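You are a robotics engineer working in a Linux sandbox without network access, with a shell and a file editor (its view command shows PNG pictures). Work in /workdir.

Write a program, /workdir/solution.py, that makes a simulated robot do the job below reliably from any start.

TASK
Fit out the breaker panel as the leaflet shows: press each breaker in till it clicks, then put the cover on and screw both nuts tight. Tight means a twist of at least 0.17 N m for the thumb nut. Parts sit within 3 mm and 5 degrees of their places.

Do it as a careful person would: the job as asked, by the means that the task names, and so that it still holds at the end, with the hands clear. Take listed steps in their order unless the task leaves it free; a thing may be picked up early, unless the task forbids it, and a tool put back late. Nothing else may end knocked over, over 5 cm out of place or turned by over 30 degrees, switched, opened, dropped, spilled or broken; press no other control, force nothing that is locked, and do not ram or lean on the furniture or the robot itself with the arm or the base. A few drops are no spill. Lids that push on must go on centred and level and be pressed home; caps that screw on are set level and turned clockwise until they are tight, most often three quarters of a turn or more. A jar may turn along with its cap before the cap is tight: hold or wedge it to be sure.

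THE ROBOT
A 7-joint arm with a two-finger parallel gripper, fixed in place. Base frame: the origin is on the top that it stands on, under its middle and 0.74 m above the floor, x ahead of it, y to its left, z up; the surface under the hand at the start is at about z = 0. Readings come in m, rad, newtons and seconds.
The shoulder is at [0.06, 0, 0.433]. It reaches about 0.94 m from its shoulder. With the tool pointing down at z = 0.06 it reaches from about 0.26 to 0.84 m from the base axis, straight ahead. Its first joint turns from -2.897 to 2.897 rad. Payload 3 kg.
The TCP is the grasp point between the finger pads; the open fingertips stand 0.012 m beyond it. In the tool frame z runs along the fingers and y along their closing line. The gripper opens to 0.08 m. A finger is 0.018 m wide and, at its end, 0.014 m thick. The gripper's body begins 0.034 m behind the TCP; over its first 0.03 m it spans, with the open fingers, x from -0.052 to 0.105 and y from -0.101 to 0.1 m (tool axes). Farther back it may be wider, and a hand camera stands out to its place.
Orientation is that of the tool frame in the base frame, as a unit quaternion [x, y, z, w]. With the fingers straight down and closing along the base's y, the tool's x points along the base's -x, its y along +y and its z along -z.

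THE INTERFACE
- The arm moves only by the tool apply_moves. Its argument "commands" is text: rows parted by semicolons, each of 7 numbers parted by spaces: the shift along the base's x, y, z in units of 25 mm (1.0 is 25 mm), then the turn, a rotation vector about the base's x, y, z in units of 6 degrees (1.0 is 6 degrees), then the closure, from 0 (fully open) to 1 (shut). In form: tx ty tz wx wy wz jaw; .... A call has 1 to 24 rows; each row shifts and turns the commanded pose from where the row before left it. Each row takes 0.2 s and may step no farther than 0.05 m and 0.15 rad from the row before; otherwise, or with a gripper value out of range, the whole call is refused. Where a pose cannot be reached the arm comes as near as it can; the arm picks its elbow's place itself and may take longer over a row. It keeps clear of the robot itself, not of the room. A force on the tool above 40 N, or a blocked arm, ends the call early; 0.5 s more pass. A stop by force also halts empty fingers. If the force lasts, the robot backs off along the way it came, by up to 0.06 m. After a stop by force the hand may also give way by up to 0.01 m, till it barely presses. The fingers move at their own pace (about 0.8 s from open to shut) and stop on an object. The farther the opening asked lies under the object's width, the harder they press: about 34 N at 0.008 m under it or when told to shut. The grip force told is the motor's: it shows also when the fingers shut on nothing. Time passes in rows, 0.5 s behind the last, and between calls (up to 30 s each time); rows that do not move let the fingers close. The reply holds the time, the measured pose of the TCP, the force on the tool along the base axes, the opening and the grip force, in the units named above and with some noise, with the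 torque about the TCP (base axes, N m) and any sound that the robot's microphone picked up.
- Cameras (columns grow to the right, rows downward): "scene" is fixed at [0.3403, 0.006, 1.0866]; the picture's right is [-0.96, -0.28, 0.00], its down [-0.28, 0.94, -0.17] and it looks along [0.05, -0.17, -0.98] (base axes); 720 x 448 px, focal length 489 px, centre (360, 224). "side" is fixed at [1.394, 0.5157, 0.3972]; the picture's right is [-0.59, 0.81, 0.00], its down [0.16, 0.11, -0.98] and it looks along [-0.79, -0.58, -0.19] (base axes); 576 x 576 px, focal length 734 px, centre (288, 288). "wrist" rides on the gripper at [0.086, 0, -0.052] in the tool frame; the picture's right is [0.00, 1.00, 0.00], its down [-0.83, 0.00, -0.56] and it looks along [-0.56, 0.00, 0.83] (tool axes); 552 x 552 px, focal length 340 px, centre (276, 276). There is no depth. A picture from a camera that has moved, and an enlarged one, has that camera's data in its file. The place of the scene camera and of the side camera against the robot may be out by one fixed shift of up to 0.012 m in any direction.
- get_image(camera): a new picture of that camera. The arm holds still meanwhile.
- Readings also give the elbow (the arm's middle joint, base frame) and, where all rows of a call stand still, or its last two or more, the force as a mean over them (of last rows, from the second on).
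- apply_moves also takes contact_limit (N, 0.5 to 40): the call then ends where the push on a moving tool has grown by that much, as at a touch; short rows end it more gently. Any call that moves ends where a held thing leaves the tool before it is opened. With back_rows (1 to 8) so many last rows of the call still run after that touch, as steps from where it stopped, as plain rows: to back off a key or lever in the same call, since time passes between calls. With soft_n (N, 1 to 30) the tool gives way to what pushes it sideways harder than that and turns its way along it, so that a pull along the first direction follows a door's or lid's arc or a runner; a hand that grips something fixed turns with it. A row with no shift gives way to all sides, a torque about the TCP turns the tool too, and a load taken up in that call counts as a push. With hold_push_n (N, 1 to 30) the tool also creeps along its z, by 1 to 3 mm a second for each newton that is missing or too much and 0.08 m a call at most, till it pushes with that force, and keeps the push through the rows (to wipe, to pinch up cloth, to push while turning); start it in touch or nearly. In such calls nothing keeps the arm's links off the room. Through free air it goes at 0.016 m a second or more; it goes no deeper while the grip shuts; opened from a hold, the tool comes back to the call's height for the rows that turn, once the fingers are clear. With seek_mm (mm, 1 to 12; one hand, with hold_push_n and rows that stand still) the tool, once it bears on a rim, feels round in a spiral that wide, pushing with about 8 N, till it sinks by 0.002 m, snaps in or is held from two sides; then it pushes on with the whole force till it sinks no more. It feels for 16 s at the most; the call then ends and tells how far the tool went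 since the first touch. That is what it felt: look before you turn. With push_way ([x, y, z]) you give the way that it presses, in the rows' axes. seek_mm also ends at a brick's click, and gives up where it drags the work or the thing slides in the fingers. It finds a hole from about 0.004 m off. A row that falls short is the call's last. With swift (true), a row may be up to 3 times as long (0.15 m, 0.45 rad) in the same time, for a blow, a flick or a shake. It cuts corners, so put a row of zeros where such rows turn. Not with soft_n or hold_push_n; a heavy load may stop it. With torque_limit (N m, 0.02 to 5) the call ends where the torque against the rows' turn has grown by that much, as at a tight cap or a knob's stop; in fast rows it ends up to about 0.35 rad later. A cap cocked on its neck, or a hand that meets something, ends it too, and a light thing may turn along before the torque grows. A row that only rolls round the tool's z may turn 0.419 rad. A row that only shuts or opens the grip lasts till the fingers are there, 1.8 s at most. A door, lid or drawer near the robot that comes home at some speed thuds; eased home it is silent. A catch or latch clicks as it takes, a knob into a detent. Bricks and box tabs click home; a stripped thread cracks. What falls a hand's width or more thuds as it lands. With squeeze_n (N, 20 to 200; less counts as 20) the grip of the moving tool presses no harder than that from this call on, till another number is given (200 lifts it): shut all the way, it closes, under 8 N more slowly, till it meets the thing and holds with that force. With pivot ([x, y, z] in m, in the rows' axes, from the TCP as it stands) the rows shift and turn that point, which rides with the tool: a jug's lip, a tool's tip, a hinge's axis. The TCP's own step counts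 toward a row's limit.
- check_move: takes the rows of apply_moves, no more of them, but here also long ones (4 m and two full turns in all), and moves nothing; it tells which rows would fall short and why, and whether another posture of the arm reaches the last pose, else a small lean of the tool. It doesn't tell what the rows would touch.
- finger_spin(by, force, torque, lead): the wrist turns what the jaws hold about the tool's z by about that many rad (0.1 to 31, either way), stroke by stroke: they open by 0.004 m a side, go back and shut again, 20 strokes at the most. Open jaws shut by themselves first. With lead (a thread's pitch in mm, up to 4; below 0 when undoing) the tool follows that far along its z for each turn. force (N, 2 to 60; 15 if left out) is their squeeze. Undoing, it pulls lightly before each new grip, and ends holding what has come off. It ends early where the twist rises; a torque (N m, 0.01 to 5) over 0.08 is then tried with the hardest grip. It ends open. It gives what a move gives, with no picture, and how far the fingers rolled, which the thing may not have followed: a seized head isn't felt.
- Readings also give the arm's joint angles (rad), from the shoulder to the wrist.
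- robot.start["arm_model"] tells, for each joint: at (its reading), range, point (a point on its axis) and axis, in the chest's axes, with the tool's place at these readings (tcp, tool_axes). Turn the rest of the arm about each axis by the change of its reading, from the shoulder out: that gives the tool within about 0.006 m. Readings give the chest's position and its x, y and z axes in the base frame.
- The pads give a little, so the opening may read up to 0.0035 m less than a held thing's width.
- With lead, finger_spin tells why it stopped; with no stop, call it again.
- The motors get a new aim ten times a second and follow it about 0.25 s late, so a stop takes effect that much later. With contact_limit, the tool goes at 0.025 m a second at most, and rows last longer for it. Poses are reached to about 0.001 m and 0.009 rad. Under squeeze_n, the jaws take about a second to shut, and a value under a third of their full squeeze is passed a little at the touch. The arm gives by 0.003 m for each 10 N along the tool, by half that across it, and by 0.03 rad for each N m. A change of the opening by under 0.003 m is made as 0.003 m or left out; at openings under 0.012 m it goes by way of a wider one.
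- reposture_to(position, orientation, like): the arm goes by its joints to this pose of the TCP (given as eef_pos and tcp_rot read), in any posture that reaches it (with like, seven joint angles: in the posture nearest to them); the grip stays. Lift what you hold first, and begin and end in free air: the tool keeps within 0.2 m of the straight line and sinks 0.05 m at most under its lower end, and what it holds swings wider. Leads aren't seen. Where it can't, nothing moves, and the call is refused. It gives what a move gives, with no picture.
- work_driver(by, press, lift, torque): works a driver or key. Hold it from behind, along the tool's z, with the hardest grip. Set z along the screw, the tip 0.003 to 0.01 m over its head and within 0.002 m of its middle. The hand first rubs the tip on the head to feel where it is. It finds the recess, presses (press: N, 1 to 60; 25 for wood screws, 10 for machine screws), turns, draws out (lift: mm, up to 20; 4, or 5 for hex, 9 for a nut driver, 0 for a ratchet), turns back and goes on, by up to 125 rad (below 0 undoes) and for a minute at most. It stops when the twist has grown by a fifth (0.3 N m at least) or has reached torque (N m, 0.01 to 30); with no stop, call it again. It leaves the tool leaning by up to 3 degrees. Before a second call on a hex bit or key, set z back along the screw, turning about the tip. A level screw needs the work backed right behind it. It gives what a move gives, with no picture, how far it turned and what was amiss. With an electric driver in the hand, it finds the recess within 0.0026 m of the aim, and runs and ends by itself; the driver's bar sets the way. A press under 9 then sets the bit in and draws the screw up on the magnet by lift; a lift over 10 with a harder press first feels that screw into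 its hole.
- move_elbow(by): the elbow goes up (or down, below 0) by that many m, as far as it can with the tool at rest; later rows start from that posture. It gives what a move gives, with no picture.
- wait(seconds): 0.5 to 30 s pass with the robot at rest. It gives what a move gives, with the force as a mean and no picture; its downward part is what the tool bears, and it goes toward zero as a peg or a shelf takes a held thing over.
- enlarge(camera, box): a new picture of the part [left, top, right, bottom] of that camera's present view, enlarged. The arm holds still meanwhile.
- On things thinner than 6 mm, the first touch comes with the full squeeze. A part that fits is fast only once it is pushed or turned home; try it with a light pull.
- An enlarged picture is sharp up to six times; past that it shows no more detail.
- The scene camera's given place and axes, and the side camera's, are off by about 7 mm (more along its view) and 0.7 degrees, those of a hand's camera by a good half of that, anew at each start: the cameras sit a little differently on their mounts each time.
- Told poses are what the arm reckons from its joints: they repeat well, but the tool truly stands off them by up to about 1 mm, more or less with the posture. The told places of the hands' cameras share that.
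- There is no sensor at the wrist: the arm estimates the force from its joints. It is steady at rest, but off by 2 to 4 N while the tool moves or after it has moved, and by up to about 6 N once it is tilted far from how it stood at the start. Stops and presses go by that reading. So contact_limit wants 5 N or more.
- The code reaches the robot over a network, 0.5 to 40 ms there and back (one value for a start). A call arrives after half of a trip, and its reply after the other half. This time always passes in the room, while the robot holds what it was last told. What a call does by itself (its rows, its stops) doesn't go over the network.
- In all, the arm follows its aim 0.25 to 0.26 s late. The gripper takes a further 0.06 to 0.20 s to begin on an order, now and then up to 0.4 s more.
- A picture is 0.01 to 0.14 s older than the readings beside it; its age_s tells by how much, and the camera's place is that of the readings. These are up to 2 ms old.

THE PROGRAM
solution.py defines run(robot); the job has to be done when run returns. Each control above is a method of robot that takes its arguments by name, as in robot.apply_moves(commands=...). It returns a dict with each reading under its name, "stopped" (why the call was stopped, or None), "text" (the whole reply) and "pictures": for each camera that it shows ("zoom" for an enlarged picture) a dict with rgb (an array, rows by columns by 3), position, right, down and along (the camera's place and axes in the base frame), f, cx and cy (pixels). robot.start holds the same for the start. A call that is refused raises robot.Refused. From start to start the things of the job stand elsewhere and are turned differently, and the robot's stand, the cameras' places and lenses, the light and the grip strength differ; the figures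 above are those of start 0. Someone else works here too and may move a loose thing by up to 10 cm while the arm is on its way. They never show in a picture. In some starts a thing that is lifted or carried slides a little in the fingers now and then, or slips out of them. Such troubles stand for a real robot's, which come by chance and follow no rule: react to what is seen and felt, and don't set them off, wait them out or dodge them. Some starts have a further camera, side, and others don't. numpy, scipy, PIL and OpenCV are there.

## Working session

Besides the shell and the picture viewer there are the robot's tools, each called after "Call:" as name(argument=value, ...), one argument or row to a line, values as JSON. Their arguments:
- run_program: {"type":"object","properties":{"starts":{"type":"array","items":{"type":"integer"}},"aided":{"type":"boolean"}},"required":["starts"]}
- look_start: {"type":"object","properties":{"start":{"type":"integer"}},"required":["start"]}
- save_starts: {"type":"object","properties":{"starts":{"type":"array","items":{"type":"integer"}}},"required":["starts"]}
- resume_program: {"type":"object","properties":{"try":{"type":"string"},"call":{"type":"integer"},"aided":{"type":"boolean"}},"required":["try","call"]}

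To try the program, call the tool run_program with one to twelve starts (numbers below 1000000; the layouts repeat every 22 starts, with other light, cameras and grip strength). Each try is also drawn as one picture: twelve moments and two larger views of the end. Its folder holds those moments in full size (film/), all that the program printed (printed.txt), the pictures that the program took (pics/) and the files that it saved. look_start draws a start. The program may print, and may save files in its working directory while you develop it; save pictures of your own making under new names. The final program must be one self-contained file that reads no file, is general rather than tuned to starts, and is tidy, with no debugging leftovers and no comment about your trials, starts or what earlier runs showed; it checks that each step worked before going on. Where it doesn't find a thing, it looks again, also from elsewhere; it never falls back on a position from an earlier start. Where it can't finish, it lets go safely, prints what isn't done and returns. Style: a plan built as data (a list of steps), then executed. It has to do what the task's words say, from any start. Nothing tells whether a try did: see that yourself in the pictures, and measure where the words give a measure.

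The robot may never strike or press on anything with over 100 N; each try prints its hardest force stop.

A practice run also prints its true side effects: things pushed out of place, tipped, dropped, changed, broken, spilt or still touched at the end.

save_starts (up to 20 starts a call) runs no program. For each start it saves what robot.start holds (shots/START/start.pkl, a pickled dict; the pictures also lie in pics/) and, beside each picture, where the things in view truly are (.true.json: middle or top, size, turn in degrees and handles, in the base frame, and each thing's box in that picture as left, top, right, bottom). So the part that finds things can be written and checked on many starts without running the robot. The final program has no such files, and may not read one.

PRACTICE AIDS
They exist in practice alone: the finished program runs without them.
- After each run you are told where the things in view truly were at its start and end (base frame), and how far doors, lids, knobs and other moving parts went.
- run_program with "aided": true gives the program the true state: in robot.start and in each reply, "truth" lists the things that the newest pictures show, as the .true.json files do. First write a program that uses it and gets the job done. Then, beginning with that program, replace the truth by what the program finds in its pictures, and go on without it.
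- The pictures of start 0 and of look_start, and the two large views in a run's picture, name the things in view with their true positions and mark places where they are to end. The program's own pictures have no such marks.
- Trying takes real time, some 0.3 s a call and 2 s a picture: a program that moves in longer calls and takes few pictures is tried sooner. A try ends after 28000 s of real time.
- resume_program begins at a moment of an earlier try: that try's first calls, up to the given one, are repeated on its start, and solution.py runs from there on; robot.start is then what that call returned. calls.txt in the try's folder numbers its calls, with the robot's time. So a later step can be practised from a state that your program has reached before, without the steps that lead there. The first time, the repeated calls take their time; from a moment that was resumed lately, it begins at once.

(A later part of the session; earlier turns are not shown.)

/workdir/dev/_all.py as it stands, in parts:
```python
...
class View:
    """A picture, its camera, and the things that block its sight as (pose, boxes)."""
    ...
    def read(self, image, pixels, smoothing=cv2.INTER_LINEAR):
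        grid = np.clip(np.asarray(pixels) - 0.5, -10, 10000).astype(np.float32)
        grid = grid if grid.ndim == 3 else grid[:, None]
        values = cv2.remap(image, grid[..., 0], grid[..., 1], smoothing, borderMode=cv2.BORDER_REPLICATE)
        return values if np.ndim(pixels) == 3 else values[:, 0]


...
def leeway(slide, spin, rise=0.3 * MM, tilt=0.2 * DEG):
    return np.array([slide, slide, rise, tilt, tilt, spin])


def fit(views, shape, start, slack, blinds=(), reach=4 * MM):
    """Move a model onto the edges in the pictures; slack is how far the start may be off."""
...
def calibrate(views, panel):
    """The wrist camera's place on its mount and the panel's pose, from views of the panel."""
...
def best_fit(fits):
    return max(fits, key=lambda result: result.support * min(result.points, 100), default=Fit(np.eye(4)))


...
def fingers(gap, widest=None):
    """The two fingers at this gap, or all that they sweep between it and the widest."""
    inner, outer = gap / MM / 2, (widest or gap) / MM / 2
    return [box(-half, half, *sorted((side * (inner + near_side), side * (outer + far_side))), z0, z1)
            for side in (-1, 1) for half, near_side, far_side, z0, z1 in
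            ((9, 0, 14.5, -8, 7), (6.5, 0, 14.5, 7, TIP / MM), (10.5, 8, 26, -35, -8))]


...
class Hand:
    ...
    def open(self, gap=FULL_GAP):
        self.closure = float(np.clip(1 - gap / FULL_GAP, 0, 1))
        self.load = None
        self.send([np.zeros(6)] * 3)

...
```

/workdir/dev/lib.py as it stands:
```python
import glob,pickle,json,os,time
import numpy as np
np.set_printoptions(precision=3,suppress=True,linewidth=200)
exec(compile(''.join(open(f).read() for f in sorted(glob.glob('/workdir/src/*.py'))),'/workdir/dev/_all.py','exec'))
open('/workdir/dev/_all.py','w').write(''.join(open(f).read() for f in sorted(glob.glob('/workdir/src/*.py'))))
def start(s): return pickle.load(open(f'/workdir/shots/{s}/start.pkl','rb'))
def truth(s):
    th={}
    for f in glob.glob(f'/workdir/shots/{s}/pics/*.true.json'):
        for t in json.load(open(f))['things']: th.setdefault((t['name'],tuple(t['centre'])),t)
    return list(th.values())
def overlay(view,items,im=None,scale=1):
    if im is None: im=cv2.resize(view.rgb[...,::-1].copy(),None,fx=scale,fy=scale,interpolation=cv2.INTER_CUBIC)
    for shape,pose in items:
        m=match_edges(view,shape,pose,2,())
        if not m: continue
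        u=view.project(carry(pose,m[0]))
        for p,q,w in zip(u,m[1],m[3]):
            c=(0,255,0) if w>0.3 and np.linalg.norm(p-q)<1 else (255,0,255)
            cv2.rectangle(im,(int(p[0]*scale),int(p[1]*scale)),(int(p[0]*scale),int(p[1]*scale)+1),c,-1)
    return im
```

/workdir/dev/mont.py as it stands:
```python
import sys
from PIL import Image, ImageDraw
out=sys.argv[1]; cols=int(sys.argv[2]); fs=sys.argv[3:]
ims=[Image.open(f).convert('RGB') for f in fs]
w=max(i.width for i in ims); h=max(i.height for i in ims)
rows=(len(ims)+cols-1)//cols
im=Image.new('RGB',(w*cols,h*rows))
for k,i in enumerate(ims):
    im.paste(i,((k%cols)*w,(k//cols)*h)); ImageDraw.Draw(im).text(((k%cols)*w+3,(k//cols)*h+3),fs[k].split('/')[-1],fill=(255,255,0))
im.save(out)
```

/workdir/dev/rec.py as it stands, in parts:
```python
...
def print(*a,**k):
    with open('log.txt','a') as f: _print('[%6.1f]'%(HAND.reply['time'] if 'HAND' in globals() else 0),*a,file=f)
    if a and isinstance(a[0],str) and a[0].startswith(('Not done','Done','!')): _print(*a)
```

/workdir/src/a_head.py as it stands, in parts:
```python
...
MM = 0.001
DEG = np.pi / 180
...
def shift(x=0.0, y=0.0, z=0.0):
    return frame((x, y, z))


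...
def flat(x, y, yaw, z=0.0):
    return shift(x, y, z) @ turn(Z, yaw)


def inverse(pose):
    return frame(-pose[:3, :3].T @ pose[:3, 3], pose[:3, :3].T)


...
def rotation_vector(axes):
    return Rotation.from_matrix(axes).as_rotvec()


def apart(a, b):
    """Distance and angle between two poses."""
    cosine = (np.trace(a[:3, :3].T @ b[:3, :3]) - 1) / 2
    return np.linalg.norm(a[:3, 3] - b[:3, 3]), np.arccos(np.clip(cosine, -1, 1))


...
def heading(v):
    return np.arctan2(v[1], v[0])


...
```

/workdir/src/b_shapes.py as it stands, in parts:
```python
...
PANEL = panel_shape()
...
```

Call:
run_program(
  starts=[1,3,4,5,8,9,11,13,14,15],
  aided=true,
)

```text
start 1: the program ran to its end; ended at 39 s after 29 calls; force stops 0; side effects: none; picture: runs/009_start1/film.png
truly, at the start (base frame, m): panel cover middle [0.379, 0.111, 0.03], turned 117.0 degrees; red double breaker middle [0.811, 0.402, 0.025], turned 83.0 degrees; green breaker middle [0.74, 0.162, 0.012], turned -41.0 degrees; blue breaker middle [0.455, 0.379, 0.012], turned 126.0 degrees; green breaker middle [0.531, 0.291, 0.037], turned -67.0 degrees; yellow double breaker middle [0.736, 0.327, 0.025], turned -126.0 degrees; blue breaker middle [0.644, 0.524, 0.012], turned 65.0 degrees; thumb nut middle [0.67, 0.302, 0.007], turned -161.0 degrees; thumb nut middle [0.629, 0.388, 0.007], turned -148.0 degrees; cover rest middle [0.379, 0.111, 0.009], turned -153.0 degrees; bonnet nut middle [0.23, -0.039, 0.006], turned 45.0 degrees
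truly, at the end (base frame, m): panel cover middle [0.379, 0.111, 0.03], turned 117.0 degrees; red double breaker middle [0.811, 0.402, 0.025], turned 83.0 degrees; green breaker middle [0.74, 0.162, 0.012], turned -41.0 degrees; blue breaker middle [0.455, 0.379, 0.012], turned 126.0 degrees; green breaker middle [0.531, 0.291, 0.037], turned -67.0 degrees; yellow double breaker middle [0.736, 0.327, 0.025], turned -126.0 degrees; blue breaker middle [0.644, 0.524, 0.012], turned 65.0 degrees; thumb nut middle [0.67, 0.302, 0.007], turned -161.0 degrees; thumb nut middle [0.629, 0.388, 0.007], turned -148.0 degrees; cover rest middle [0.379, 0.111, 0.009], turned -153.0 degrees; blue cartridge middle [0.29, -0.099, 0.027], turned -65.0 degrees; bonnet nut middle [0.23, -0.039, 0.006], turned 45.0 degrees; blue knob middle [0.354, -0.163, 0.019], turned 45.0 degrees; red cartridge middle [0.237, -0.152, 0.027], turned -115.0 degrees; bonnet nut middle [0.177, -0.092, 0.006], turned 45.0 degrees; red knob middle [0.293, -0.223, 0.019], turned 45.0 degrees

start 3: the program ran to its end; ended at 40 s after 29 calls; force stops 0; side effects: none; picture: runs/009_start3/film.png
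truly, at the start (base frame, m): panel cover middle [0.049, -0.298, 0.03], turned 113.0 degrees; red double breaker middle [0.617, -0.34, 0.025], turned -9.0 degrees; green breaker middle [0.392, -0.018, 0.012], turned 20.0 degrees; blue breaker middle [0.616, -0.19, 0.012], turned -173.0 degrees; green breaker middle [0.442, -0.131, 0.012], turned 87.0 degrees; yellow double breaker middle [0.239, -0.096, 0.025], turned -64.0 degrees; blue breaker middle [0.491, -0.283, 0.012], turned 43.0 degrees; thumb nut middle [0.564, -0.045, 0.007], turned 28.0 degrees; thumb nut middle [0.507, -0.381, 0.007], turned -104.0 degrees
truly, at the end (base frame, m): panel cover middle [0.049, -0.298, 0.03], turned 113.0 degrees; red double breaker middle [0.617, -0.34, 0.025], turned -9.0 degrees; green breaker middle [0.392, -0.018, 0.012], turned 20.0 degrees; blue breaker middle [0.616, -0.19, 0.012], turned -173.0 degrees; green breaker middle [0.442, -0.131, 0.012], turned 87.0 degrees; yellow double breaker middle [0.239, -0.096, 0.025], turned -64.0 degrees; blue breaker middle [0.491, -0.283, 0.012], turned 43.0 degrees; thumb nut middle [0.564, -0.045, 0.007], turned 28.0 degrees; thumb nut middle [0.507, -0.381, 0.007], turned -104.0 degrees; cover rest middle [0.049, -0.298, 0.009], turned -157.0 degrees; blue knob middle [-0.115, -0.365, 0.019], turned 0.0 degrees; blue cartridge middle [-0.115, -0.275, 0.027], turned -110.0 degrees; panel leaflet middle [0.311, -0.557, 0.133], turned 179.0 degrees; bonnet nut middle [-0.115, -0.19, 0.006], turned 0.0 degrees; red cartridge middle [-0.19, -0.275, 0.027], turned -160.0 degrees; red knob middle [-0.2, -0.365, 0.019], turned 0.0 degrees

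start 4: the program ran to its end; ended at 37 s after 27 calls; force stops 0; side effects: none; picture: runs/009_start4/film.png
truly, at the start (base frame, m): panel cover middle [0.258, 0.062, 0.03], turned 143.0 degrees; red double breaker middle [0.69, 0.363, 0.025], turned -23.0 degrees; green breaker middle [0.757, 0.254, 0.012], turned -114.0 degrees; blue breaker middle [0.437, 0.403, 0.012], turned -126.0 degrees; green breaker middle [0.598, 0.511, 0.012], turned 66.0 degrees; yellow double breaker middle [0.555, 0.377, 0.025], turned -109.0 degrees; blue breaker middle [0.847, 0.301, 0.012], turned 67.0 degrees; thumb nut middle [0.526, 0.578, 0.007], turned -24.0 degrees; thumb nut middle [0.404, 0.294, 0.007], turned 153.0 degrees; panel leaflet middle [0.608, -0.043, 0.133], turned -146.0 degrees; cover rest middle [0.258, 0.062, 0.009], turned -127.0 degrees; blue cartridge middle [0.219, -0.099, 0.027], turned -65.0 degrees
truly, at the end (base frame, m): panel cover middle [0.258, 0.062, 0.03], turned 143.0 degrees; red double breaker middle [0.69, 0.363, 0.025], turned -23.0 degrees; green breaker middle [0.757, 0.254, 0.012], turned -114.0 degrees; blue breaker middle [0.437, 0.403, 0.012], turned -126.0 degrees; green breaker middle [0.598, 0.511, 0.012], turned 66.0 degrees; yellow double breaker middle [0.555, 0.377, 0.025], turned -109.0 degrees; blue breaker middle [0.847, 0.301, 0.012], turned 67.0 degrees; thumb nut middle [0.526, 0.578, 0.007], turned -24.0 degrees; thumb nut middle [0.404, 0.294, 0.007], turned 153.0 degrees; cover rest middle [0.258, 0.062, 0.009], turned -127.0 degrees; panel leaflet middle [0.608, -0.043, 0.133], turned -146.0 degrees; blue cartridge middle [0.219, -0.099, 0.027], turned -65.0 degrees; bonnet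 nut middle [0.159, -0.039, 0.006], turned 45.0 degrees; blue knob middle [0.283, -0.163, 0.019], turned 45.0 degrees; red cartridge middle [0.166, -0.152, 0.027], turned -115.0 degrees; bonnet nut middle [0.106, -0.092, 0.006], turned 45.0 degrees

start 5: the program ran to its end; ended at 36 s after 26 calls; force stops 0; side effects: none; picture: runs/009_start5/film.png
truly, at the start (base frame, m): panel cover middle [0.313, 0.008, 0.03], turned 139.0 degrees; red double breaker middle [0.712, 0.347, 0.025], turned -64.0 degrees; green breaker middle [0.422, 0.161, 0.037], turned -34.0 degrees; blue breaker middle [0.831, 0.276, 0.012], turned 136.0 degrees; green breaker middle [0.496, 0.487, 0.012], turned 66.0 degrees; yellow double breaker middle [0.593, 0.287, 0.025], turned 21.0 degrees; blue breaker middle [0.635, 0.433, 0.012], turned 165.0 degrees; thumb nut middle [0.487, 0.312, 0.007], turned -88.0 degrees; thumb nut middle [0.668, 0.108, 0.007], turned 69.0 degrees; cover rest middle [0.313, 0.008, 0.009], turned -131.0 degrees
truly, at the end (base frame, m): panel cover middle [0.313, 0.008, 0.03], turned 139.0 degrees; red double breaker middle [0.712, 0.347, 0.025], turned -64.0 degrees; green breaker middle [0.422, 0.161, 0.037], turned -34.0 degrees; blue breaker middle [0.831, 0.276, 0.012], turned 136.0 degrees; green breaker middle [0.496, 0.487, 0.012], turned 66.0 degrees; yellow double breaker middle [0.593, 0.287, 0.025], turned 21.0 degrees; blue breaker middle [0.635, 0.433, 0.012], turned 165.0 degrees; thumb nut middle [0.487, 0.312, 0.007], turned -88.0 degrees; thumb nut middle [0.668, 0.108, 0.007], turned 69.0 degrees; cover rest middle [0.313, 0.008, 0.009], turned -131.0 degrees; blue knob middle [0.283, -0.233, 0.019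], turned 45.0 degrees; blue cartridge middle [0.219, -0.17, 0.027], turned -65.0 degrees; panel leaflet middle [0.736, -0.041, 0.133], turned -140.0 degrees; bonnet nut middle [0.159, -0.11, 0.006], turned 45.0 degrees; red cartridge middle [0.166, -0.223, 0.027], turned -115.0 degrees; red knob middle [0.223, -0.293, 0.019], turned 45.0 degrees

start 8: the program ran to its end; ended at 46 s after 30 calls; force stops 0; side effects: none; picture: runs/009_start8/film.png
truly, at the start (base frame, m): panel cover middle [0.285, -0.013, 0.03], turned 135.0 degrees; red double breaker middle [0.749, 0.341, 0.037], turned -134.0 degrees; green breaker middle [0.706, 0.141, 0.012], turned -97.0 degrees; blue breaker middle [0.616, 0.283, 0.012], turned -150.0 degrees; green breaker middle [0.631, 0.453, 0.012], turned 176.0 degrees; yellow double breaker middle [0.506, 0.384, 0.025], turned 141.0 degrees; blue breaker middle [0.825, 0.264, 0.012], turned -24.0 degrees; thumb nut middle [0.544, -0.037, 0.007], turned -30.0 degrees; thumb nut middle [0.718, 0.268, 0.007], turned 36.0 degrees; cover rest middle [0.285, -0.013, 0.009], turned -135.0 degrees; panel leaflet middle [0.777, -0.029, 0.133], turned -134.0 degrees
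truly, at the end (base frame, m): panel cover middle [0.285, -0.013, 0.03], turned 135.0 degrees; red double breaker middle [0.749, 0.341, 0.037], turned -134.0 degrees; green breaker middle [0.706, 0.141, 0.012], turned -97.0 degrees; blue breaker middle [0.616, 0.283, 0.012], turned -150.0 degrees; green breaker middle [0.631, 0.453, 0.012], turned 176.0 degrees; yellow double breaker middle [0.506, 0.384, 0.025], turned 141.0 degrees; blue breaker middle [0.825, 0.264, 0.012], turned -24.0 degrees; thumb nut middle [0.544, -0.037, 0.007], turned -30.0 degrees; thumb nut middle [0.718, 0.268, 0.007], turned 36.0 degrees; cover rest middle [0.285, -0.013, 0.009], turned -135.0 degrees; blue knob middle [0.283, -0.233, 0.019], turned 45.0 degrees; blue cartridge middle [0.219, -0.17, 0.027], turned -65.0 degrees; bonnet nut middle [0.159, -0.11, 0.006], turned 45.0 degrees; panel leaflet middle [0.777, -0.029, 0.133], turned -134.0 degrees; red cartridge middle [0.166, -0.223, 0.027], turned -115.0 degrees; red knob middle [0.223, -0.293, 0.019], turned 45.0 degrees

start 9: the program ran to its end; ended at 34 s after 25 calls; force stops 0; side effects: none; picture: runs/009_start9/film.png
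truly, at the start (base frame, m): panel cover middle [0.238, 0.244, 0.03], turned 175.0 degrees; red double breaker middle [0.442, 0.666, 0.025], turned 135.0 degrees; green breaker middle [0.401, 0.51, 0.037], turned 156.0 degrees; blue breaker middle [0.151, 0.422, 0.012], turned -38.0 degrees; green breaker middle [0.149, 0.761, 0.012], turned 102.0 degrees; yellow double breaker middle [0.087, 0.536, 0.025], turned -42.0 degrees; blue breaker middle [0.245, 0.643, 0.012], turned 67.0 degrees; thumb nut middle [0.332, 0.654, 0.007], turned 48.0 degrees; thumb nut middle [0.065, 0.381, 0.007], turned 109.0 degrees; panel leaflet middle [0.552, 0.372, 0.133], turned -87.0 degrees; cover rest middle [0.238, 0.244, 0.009], turned -95.0 degrees
truly, at the end (base frame, m): panel cover middle [0.238, 0.244, 0.03], turned 175.0 degrees; red double breaker middle [0.442, 0.666, 0.025], turned 135.0 degrees; green breaker middle [0.401, 0.51, 0.037], turned 156.0 degrees; blue breaker middle [0.151, 0.422, 0.012], turned -38.0 degrees; green breaker middle [0.149, 0.761, 0.012], turned 102.0 degrees; yellow double breaker middle [0.087, 0.536, 0.025], turned -42.0 degrees; blue breaker middle [0.245, 0.643, 0.012], turned 67.0 degrees; thumb nut middle [0.332, 0.654, 0.007], turned 48.0 degrees; thumb nut middle [0.065, 0.381, 0.007], turned 109.0 degrees; cover rest middle [0.238, 0.244, 0.009], turned -95.0 degrees; blue cartridge middle [0.275, 0.035, 0.027], turned -20.0 degrees; bonnet nut middle [0.19, 0.035, 0.006], turned 90.0 degrees; blue knob middle [0.365, 0.035, 0.019], turned 90.0 degrees; panel leaflet middle [0.552, 0.372, 0.133], turned -87.0 degrees; red cartridge middle [0.275, -0.04, 0.027], turned -70.0 degrees; bonnet nut middle [0.19, -0.04, 0.006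], turned 90.0 degrees

start 11: the program ran to its end; ended at 38 s after 28 calls; force stops 0; side effects: none; picture: runs/009_start11/film.png
truly, at the start (base frame, m): panel cover middle [0.26, -0.024, 0.03], turned -175.0 degrees; red double breaker middle [0.146, 0.436, 0.025], turned -87.0 degrees; green breaker middle [0.378, 0.508, 0.012], turned -135.0 degrees; blue breaker middle [0.042, 0.528, 0.012], turned 9.0 degrees; green breaker middle [0.199, 0.596, 0.012], turned 13.0 degrees; yellow double breaker middle [0.119, 0.308, 0.025], turned 31.0 degrees; blue breaker middle [0.26, 0.479, 0.012], turned 11.0 degrees; thumb nut middle [0.394, 0.409, 0.007], turned 180.0 degrees; thumb nut middle [0.409, 0.117, 0.007], turned 77.0 degrees; panel leaflet middle [0.556, 0.241, 0.133], turned -92.0 degrees
truly, at the end (base frame, m): panel cover middle [0.26, -0.024, 0.03], turned -175.0 degrees; red double breaker middle [0.146, 0.436, 0.025], turned -87.0 degrees; green breaker middle [0.378, 0.508, 0.012], turned -135.0 degrees; blue breaker middle [0.042, 0.528, 0.012], turned 9.0 degrees; green breaker middle [0.199, 0.596, 0.012], turned 13.0 degrees; yellow double breaker middle [0.119, 0.308, 0.025], turned 31.0 degrees; blue breaker middle [0.26, 0.479, 0.012], turned 11.0 degrees; thumb nut middle [0.394, 0.409, 0.007], turned 180.0 degrees; thumb nut middle [0.409, 0.117, 0.007], turned 77.0 degrees; cover rest middle [0.26, -0.024, 0.009], turned -85.0 degrees; panel leaflet middle [0.556, 0.241, 0.133], turned -92.0 degrees; blue knob middle [0.365, -0.165, 0.019], turned 90.0 degrees; blue cartridge middle [0.275, -0.165, 0.027], turned -20.0 degrees; bonnet nut middle [0.19, -0.165, 0.006], turned 90.0 degrees; red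 knob middle [0.365, -0.25, 0.019], turned 90.0 degrees; red cartridge middle [0.275, -0.24, 0.027], turned -70.0 degrees

start 13: the program ran to its end; ended at 38 s after 29 calls; force stops 0; side effects: none; picture: runs/009_start13/film.png
truly, at the start (base frame, m): panel cover middle [0.061, -0.282, 0.03], turned 112.0 degrees; red double breaker middle [0.527, -0.283, 0.025], turned -136.0 degrees; green breaker middle [0.647, -0.257, 0.012], turned -138.0 degrees; blue breaker middle [0.347, -0.411, 0.012], turned 111.0 degrees; green breaker middle [0.564, -0.137, 0.012], turned -9.0 degrees; yellow double breaker middle [0.402, -0.05, 0.025], turned -164.0 degrees; blue breaker middle [0.446, -0.411, 0.012], turned -94.0 degrees; thumb nut middle [0.273, -0.115, 0.007], turned 134.0 degrees; thumb nut middle [0.242, -0.422, 0.007], turned -122.0 degrees
truly, at the end (base frame, m): panel cover middle [0.061, -0.282, 0.03], turned 112.0 degrees; red double breaker middle [0.527, -0.283, 0.025], turned -136.0 degrees; green breaker middle [0.647, -0.257, 0.012], turned -138.0 degrees; blue breaker middle [0.347, -0.411, 0.012], turned 111.0 degrees; green breaker middle [0.564, -0.137, 0.012], turned -9.0 degrees; yellow double breaker middle [0.402, -0.05, 0.025], turned -164.0 degrees; blue breaker middle [0.446, -0.411, 0.012], turned -94.0 degrees; thumb nut middle [0.273, -0.115, 0.007], turned 134.0 degrees; thumb nut middle [0.242, -0.422, 0.007], turned -122.0 degrees; cover rest middle [0.061, -0.282, 0.009], turned -158.0 degrees; blue knob middle [-0.115, -0.365, 0.019], turned 0.0 degrees; blue cartridge middle [-0.115, -0.275, 0.027], turned -110.0 degrees; bonnet nut middle [-0.115, -0.19, 0.006], turned 0.0 degrees;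 panel leaflet middle [0.32, -0.564, 0.133], turned 180.0 degrees; red cartridge middle [-0.19, -0.275, 0.027], turned -160.0 degrees; red knob middle [-0.2, -0.365, 0.019], turned 0.0 degrees

start 14: the program ran to its end; ended at 36 s after 26 calls; force stops 0; side effects: none; picture: runs/009_start14/film.png
truly, at the start (base frame, m): panel cover middle [0.076, -0.274, 0.03], turned 92.0 degrees; red double breaker middle [0.648, -0.15, 0.025], turned 130.0 degrees; green breaker middle [0.59, -0.296, 0.012], turned 62.0 degrees; blue breaker middle [0.482, -0.224, 0.037], turned -179.0 degrees; green breaker middle [0.676, -0.297, 0.012], turned -149.0 degrees; yellow double breaker middle [0.275, -0.117, 0.025], turned -92.0 degrees; blue breaker middle [0.627, -0.43, 0.012], turned 26.0 degrees; thumb nut middle [0.507, -0.347, 0.007], turned -109.0 degrees; thumb nut middle [0.366, -0.429, 0.007], turned -51.0 degrees; panel leaflet middle [0.312, -0.567, 0.133], turned -179.0 degrees; cover rest middle [0.076, -0.274, 0.009], turned -178.0 degrees; blue knob middle [-0.065, -0.365, 0.019], turned 0.0 degrees; blue cartridge middle [-0.065, -0.275, 0.027], turned -110.0 degrees
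truly, at the end (base frame, m): panel cover middle [0.076, -0.274, 0.03], turned 92.0 degrees; red double breaker middle [0.648, -0.15, 0.025], turned 130.0 degrees; green breaker middle [0.59, -0.296, 0.012], turned 62.0 degrees; blue breaker middle [0.482, -0.224, 0.037], turned -179.0 degrees; green breaker middle [0.676, -0.297, 0.012], turned -149.0 degrees; yellow double breaker middle [0.275, -0.117, 0.025], turned -92.0 degrees; blue breaker middle [0.627, -0.43, 0.012], turned 26.0 degrees; thumb nut middle [0.507, -0.347, 0.007], turned -109.0 degrees; thumb nut middle [0.366, -0.429, 0.007], turned -51.0 degrees; cover rest middle [0.076, -0.274, 0.009], turned -178.0 degrees; panel leaflet middle [0.312, -0.567, 0.133], turned -179.0 degrees; blue cartridge middle [-0.065, -0.275, 0.027], turned -110.0 degrees; blue knob middle [-0.065, -0.365, 0.019], turned 0.0 degrees; bonnet nut middle [-0.065, -0.19, 0.006], turned 0.0 degrees; red cartridge middle [-0.14, -0.275, 0.027], turned -160.0 degrees; red knob middle [-0.15, -0.365, 0.019], turned 0.0 degrees

start 15: the program ran to its end; ended at 38 s after 28 calls; force stops 0; side effects: none; picture: runs/009_start15/film.png
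truly, at the start (base frame, m): panel cover middle [0.1, -0.266, 0.03], turned 95.0 degrees; red double breaker middle [0.683, -0.302, 0.025], turned -66.0 degrees; green breaker middle [0.557, -0.254, 0.012], turned -128.0 degrees; blue breaker middle [0.361, -0.417, 0.012], turned 41.0 degrees; green breaker middle [0.574, -0.393, 0.012], turned -21.0 degrees; yellow double breaker middle [0.577, -0.114, 0.025], turned -34.0 degrees; blue breaker middle [0.46, -0.098, 0.012], turned 123.0 degrees; thumb nut middle [0.247, -0.087, 0.007], turned 157.0 degrees; thumb nut middle [0.352, -0.166, 0.007], turned 150.0 degrees; panel leaflet middle [0.37, -0.564, 0.133], turned 180.0 degrees; cover rest middle [0.1, -0.266, 0.009], turned -175.0 degrees; blue knob middle [-0.065, -0.365, 0.019], turned 0.0 degrees; blue cartridge middle [-0.065, -0.275, 0.027], turned -110.0 degrees
truly, at the end (base frame, m): panel cover middle [0.1, -0.266, 0.03], turned 95.0 degrees; red double breaker middle [0.683, -0.302, 0.025], turned -66.0 degrees; green breaker middle [0.557, -0.254, 0.012], turned -128.0 degrees; blue breaker middle [0.361, -0.417, 0.012], turned 41.0 degrees; green breaker middle [0.574, -0.393, 0.012], turned -21.0 degrees; yellow double breaker middle [0.577, -0.114, 0.025], turned -34.0 degrees; blue breaker middle [0.46, -0.098, 0.012], turned 123.0 degrees; thumb nut middle [0.247, -0.087, 0.007], turned 157.0 degrees; thumb nut middle [0.352, -0.166, 0.007], turned 150.0 degrees; cover rest middle [0.1, -0.266, 0.009], turned -175.0 degrees; blue knob middle [-0.065, -0.365, 0.019], turned 0.0 degrees; blue cartridge middle [-0.065, -0.275, 0.027], turned -110.0 degrees; panel leaflet middle [0.37, -0.564, 0.133], turned 180.0 degrees; bonnet nut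 middle [-0.065, -0.19, 0.006], turned 0.0 degrees; red cartridge middle [-0.14, -0.275, 0.027], turned -160.0 degrees; red knob middle [-0.15, -0.365, 0.019], turned 0.0 degrees
```

```bash
cd /workdir; cat >> dev/lib.py <<'E'
def load(run,n):
    d=pickle.load(open(f'{run}/v{n:03d}.pkl','rb')); return d
def mkview(d,mount=None):
    stubs=[solid+[[-1.5*MM],[1.5*MM]] for solid in fingers(d['gap'])]
    return View(d['picture'],d['mount'] if mount is None else mount,[(d['pose'],stubs)])
def views_of(run): return [pickle.load(open(f,'rb')) for f in sorted(glob.glob(run+'/v*.pkl'))]
SURV={int(r.split('start')[1]):r for r in sorted(glob.glob('/workdir/runs/00[89]_start*'))}
def six(m): return np.r_[m[:3,3]*1000,rotation_vector(m[:3,:3])*1000]
E
cat > dev/t_cal.py <<'E'
exec(open('/workdir/dev/lib.py').read())
out={}
for s,r in sorted(SURV.items()):
    D=[d for d in views_of(r) if d['bench']]
    p0=D[0]['bench'][0]
    V=[mkview(d) for d in D]
    t=time.time()
    f=best_fit(fit([v],PANEL,p0@shift(x,y),leeway(0.03,0.1,0.008,0.7*DEG),reach=8*MM) for v in V[:2] for x,y in [(0,0),(.01,0),(-.01,0),(0,.01),(0,-.01)])
    p1=flat(*f.pose[:2,3],heading(f.pose[:3,0]))
    m4,pan4,n4=calibrate(V[:4],p1)
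    m,pan,n=calibrate(V,p1)
    print(s,n4,n,'%.2f'%f.support,'m4',six(m4).round(1),'m',six(m).round(1),'z %.1f tilt'%(pan[2,3]*1000),(pan[:2,2]*1000).round(1),'yaw %.2f'%(heading(pan[:3,0])/DEG),'dp',six(inverse(pan)@pan4).round(1),'%.1fs'%(time.time()-t))
    V=[mkview(d,m) for d in D]
    print('    ',[ '%.2f/%.1f'%(g.support,apart(g.pose,pan)[0]*1000) for g in (fit([v],PANEL,pan,leeway(0.01,0.05,0.005,1*DEG)) for v in V)])
    out[s]=(m,pan)
pickle.dump(out,open('dev/cal.pkl','wb'))
E
python3 dev/t_cal.py
```

```text
0 3 8 0.99 m4 [-2.9  0.8  2.5 -3.2 10.9  9. ] m [ 1.1  2.   5.3  0.2 -0.7  6.2] z 0.6 tilt [-1.5 -0.4] yaw 179.98 dp [ 1.6 -0.1 -0.4  4.9  4.3  2.5] 1.3s
     ['0.96/0.4', '0.99/0.1', '0.97/0.1', '0.96/0.4', '0.92/0.6', '0.90/0.7', '0.98/0.2', '0.99/0.6', '0.99/0.6']
1 2 5 0.71 m4 [-0.9  2.5 -4.2  1.7 -3.2 -1.7] m [ 1.8 -1.7 -8.2  2.1 -3.8 -4.7] z 0.2 tilt [-2.2  2.9] yaw -134.96 dp [-1.3  4.5 -0.9 -0.9  2.7 -1.7] 1.4s
     ['0.75/1.5', '0.70/1.2', '0.67/2.6', '0.76/2.4', '0.67/2.4', '0.65/0.8', '0.65/4.7', '0.80/0.8', '0.73/1.5']
3 4 9 0.82 m4 [-0.4 -2.2  3.1  7.1  2.6  1.9] m [-0.6 -2.6  2.7  4.6  4.1 -0.6] z 0.9 tilt [-2.2  1.8] yaw 179.98 dp [ 0.1 -0.1 -0.3  0.  -0.2 -3. ] 1.5s
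     ['0.96/0.2', '0.98/0.2', '0.97/0.1', '0.95/0.3', '0.93/0.6', '0.94/0.6', '0.98/0.7', '1.00/0.2', '0.98/0.4']
4 2 6 0.96 m4 [-1.9  1.6 -0.7  6.2  2.   2.4] m [-2.4  1.5 -0.4  7.   1.8  9.1] z -0.5 tilt [4.7 1.9] yaw -135.49 dp [-0.1  0.4  0.2  1.6  1.   6.1] 1.5s
     ['0.25/1.8', '0.96/0.4', '0.26/1.0', '0.73/0.4', '0.66/3.3', '0.68/2.5', '0.48/1.0', '0.73/1.8', '0.80/4.3']
5 4 9 0.95 m4 [-1.9  0.3  2.4 -4.1  0.7  1.3] m [-2.1  1.1  1.6 -3.1  2.1 -2. ] z 1.2 tilt [1.4 0.4] yaw -134.97 dp [ 0.1  0.1 -1.1  0.9 -0.3 -3.7] 1.4s
     ['0.91/0.1', '0.95/0.2', '0.93/0.0', '0.96/0.2', '0.87/0.2', '0.90/0.4', '0.86/0.4', '0.95/0.4', '0.92/0.5']
8 4 9 0.97 m4 [ 2.9  1.1  0.4  3.6 -0.4 -2.1] m [ 3.1  1.5 -0.4  3.  -2.4  2.6] z 0.9 tilt [-0.3  0.8] yaw -135.04 dp [-0.  -0.  -1.   0.1 -0.5  5.1] 1.3s
     ['0.92/0.1', '0.97/0.1', '0.93/0.1', '0.98/0.2', '0.86/0.5', '0.87/0.7', '0.94/0.3', '0.99/0.4', '0.96/0.1']
9 4 9 0.95 m4 [ 0.5  1.9 -0.7 -1.8 -5.6 -4.2] m [ 1.4  2.2 -1.  -1.8 -9.5 -2.6] z 0.1 tilt [-1.2  2.8] yaw -90.07 dp [-0.1 -0.1 -0.4  0.4 -0.9  2.9] 1.6s
     ['0.92/0.1', '0.95/0.2', '0.94/0.2', '0.92/0.3', '0.90/0.6', '0.90/0.5', '0.85/0.7', '0.96/0.4', '0.92/0.5']
11 4 7 0.66 m4 [-0.6  1.5 -4.   4.5 -4.7 -3.2] m [-1.8  2.3 -5.1  5.4 -0.  -2.8] z 0.7 tilt [ 4.4 -1.3] yaw -89.97 dp [ 1.8  0.  -1.2 -3.9  0.1 -1.3] 1.3s
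     ['0.66/0.6', '0.73/1.0', '0.68/0.6', '0.67/0.9', '0.64/0.7', '0.60/1.1', '0.43/2.0', '0.71/1.3', '0.60/1.2']
13 4 9 0.94 m4 [ 3.   0.7 -2.5 -1.5 -2.5 -3.4] m [ 2.8  1.2 -3.6 -2.4 -1.4 -5.3] z 1.0 tilt [1.1 2. ] yaw 179.93 dp [-0.  -0.  -1.2  0.2 -1.2 -2.5] 1.3s
     ['0.94/0.4', '0.92/0.2', '0.92/0.3', '0.93/0.2', '0.84/0.4', '0.88/0.4', '0.94/1.2', '1.00/0.3', '0.98/0.9']
14 4 9 0.97 m4 [-1.1 -0.9  0.4 -1.4 -2.7 -1.4] m [-1.4 -0.7 -0.2 -2.2 -1.7 -1.5] z 0.7 tilt [1.4 0.3] yaw -179.96 dp [-0.  -0.1 -0.7  0.3 -0.4 -0.7] 1.3s
     ['0.95/0.3', '0.97/0.2', '0.96/0.2', '0.98/0.1', '0.90/1.2', '0.91/0.7', '0.91/0.5', '0.97/0.6', '0.98/0.4']
15 1 4 0.75 m4 [ 0.   1.4 -5.8 -0.8  2.   1.3] m [-1.4 -2.2 -6.8  0.9 -0.4  5.2] z -1.9 tilt [1.  0.4] yaw 179.74 dp [-4.1  1.4  1.3  0.4  0.4  4.2] 1.2s
     ['0.57/2.9', '0.92/0.1', '0.47/4.3', '0.71/3.1', '0.63/2.7', '0.59/2.4', '0.55/1.2', '0.79/1.6', '0.87/2.4']
```

```bash
cd /workdir; cat > dev/t.py <<'E'
exec(open('/workdir/dev/lib.py').read())
C=pickle.load(open('dev/cal.pkl','rb')); fs=[]
for s,k in ((1,0),(1,1),(11,0),(4,0),(15,0),(15,4)):
    D=[d for d in views_of(SURV[s]) if d['bench']]; m,pan=C[s]
    v=mkview(D[k],m); g=fit([v],PANEL,pan,leeway(0.01,0.05,0.005,1*DEG))
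    print(s,six(inverse(D[0]['bench'][0])@pan).round(1))
    cv2.imwrite(f'v/o{s}_{k}.png',overlay(v,[(PANEL,g.pose)])); fs.append(f'v/o{s}_{k}.png')
os.system('python3 dev/mont.py v/m.png 3 '+' '.join(fs))
E
python3 dev/t.py
```

```text
1 [ 7.1 12.3  0.2  3.6 -0.5  8.6]
1 [ 7.1 12.3  0.2  3.6 -0.5  8.6]
11 [  0.8 -12.5   0.7  -4.4   1.3  -5.7]
4 [  2.9  -3.   -0.5  -2.   -4.7 -11.9]
15 [11.1 -6.5 -1.9  0.4 -1.   3.9]
15 [11.1 -6.5 -1.9  0.4 -1.   3.9]
```

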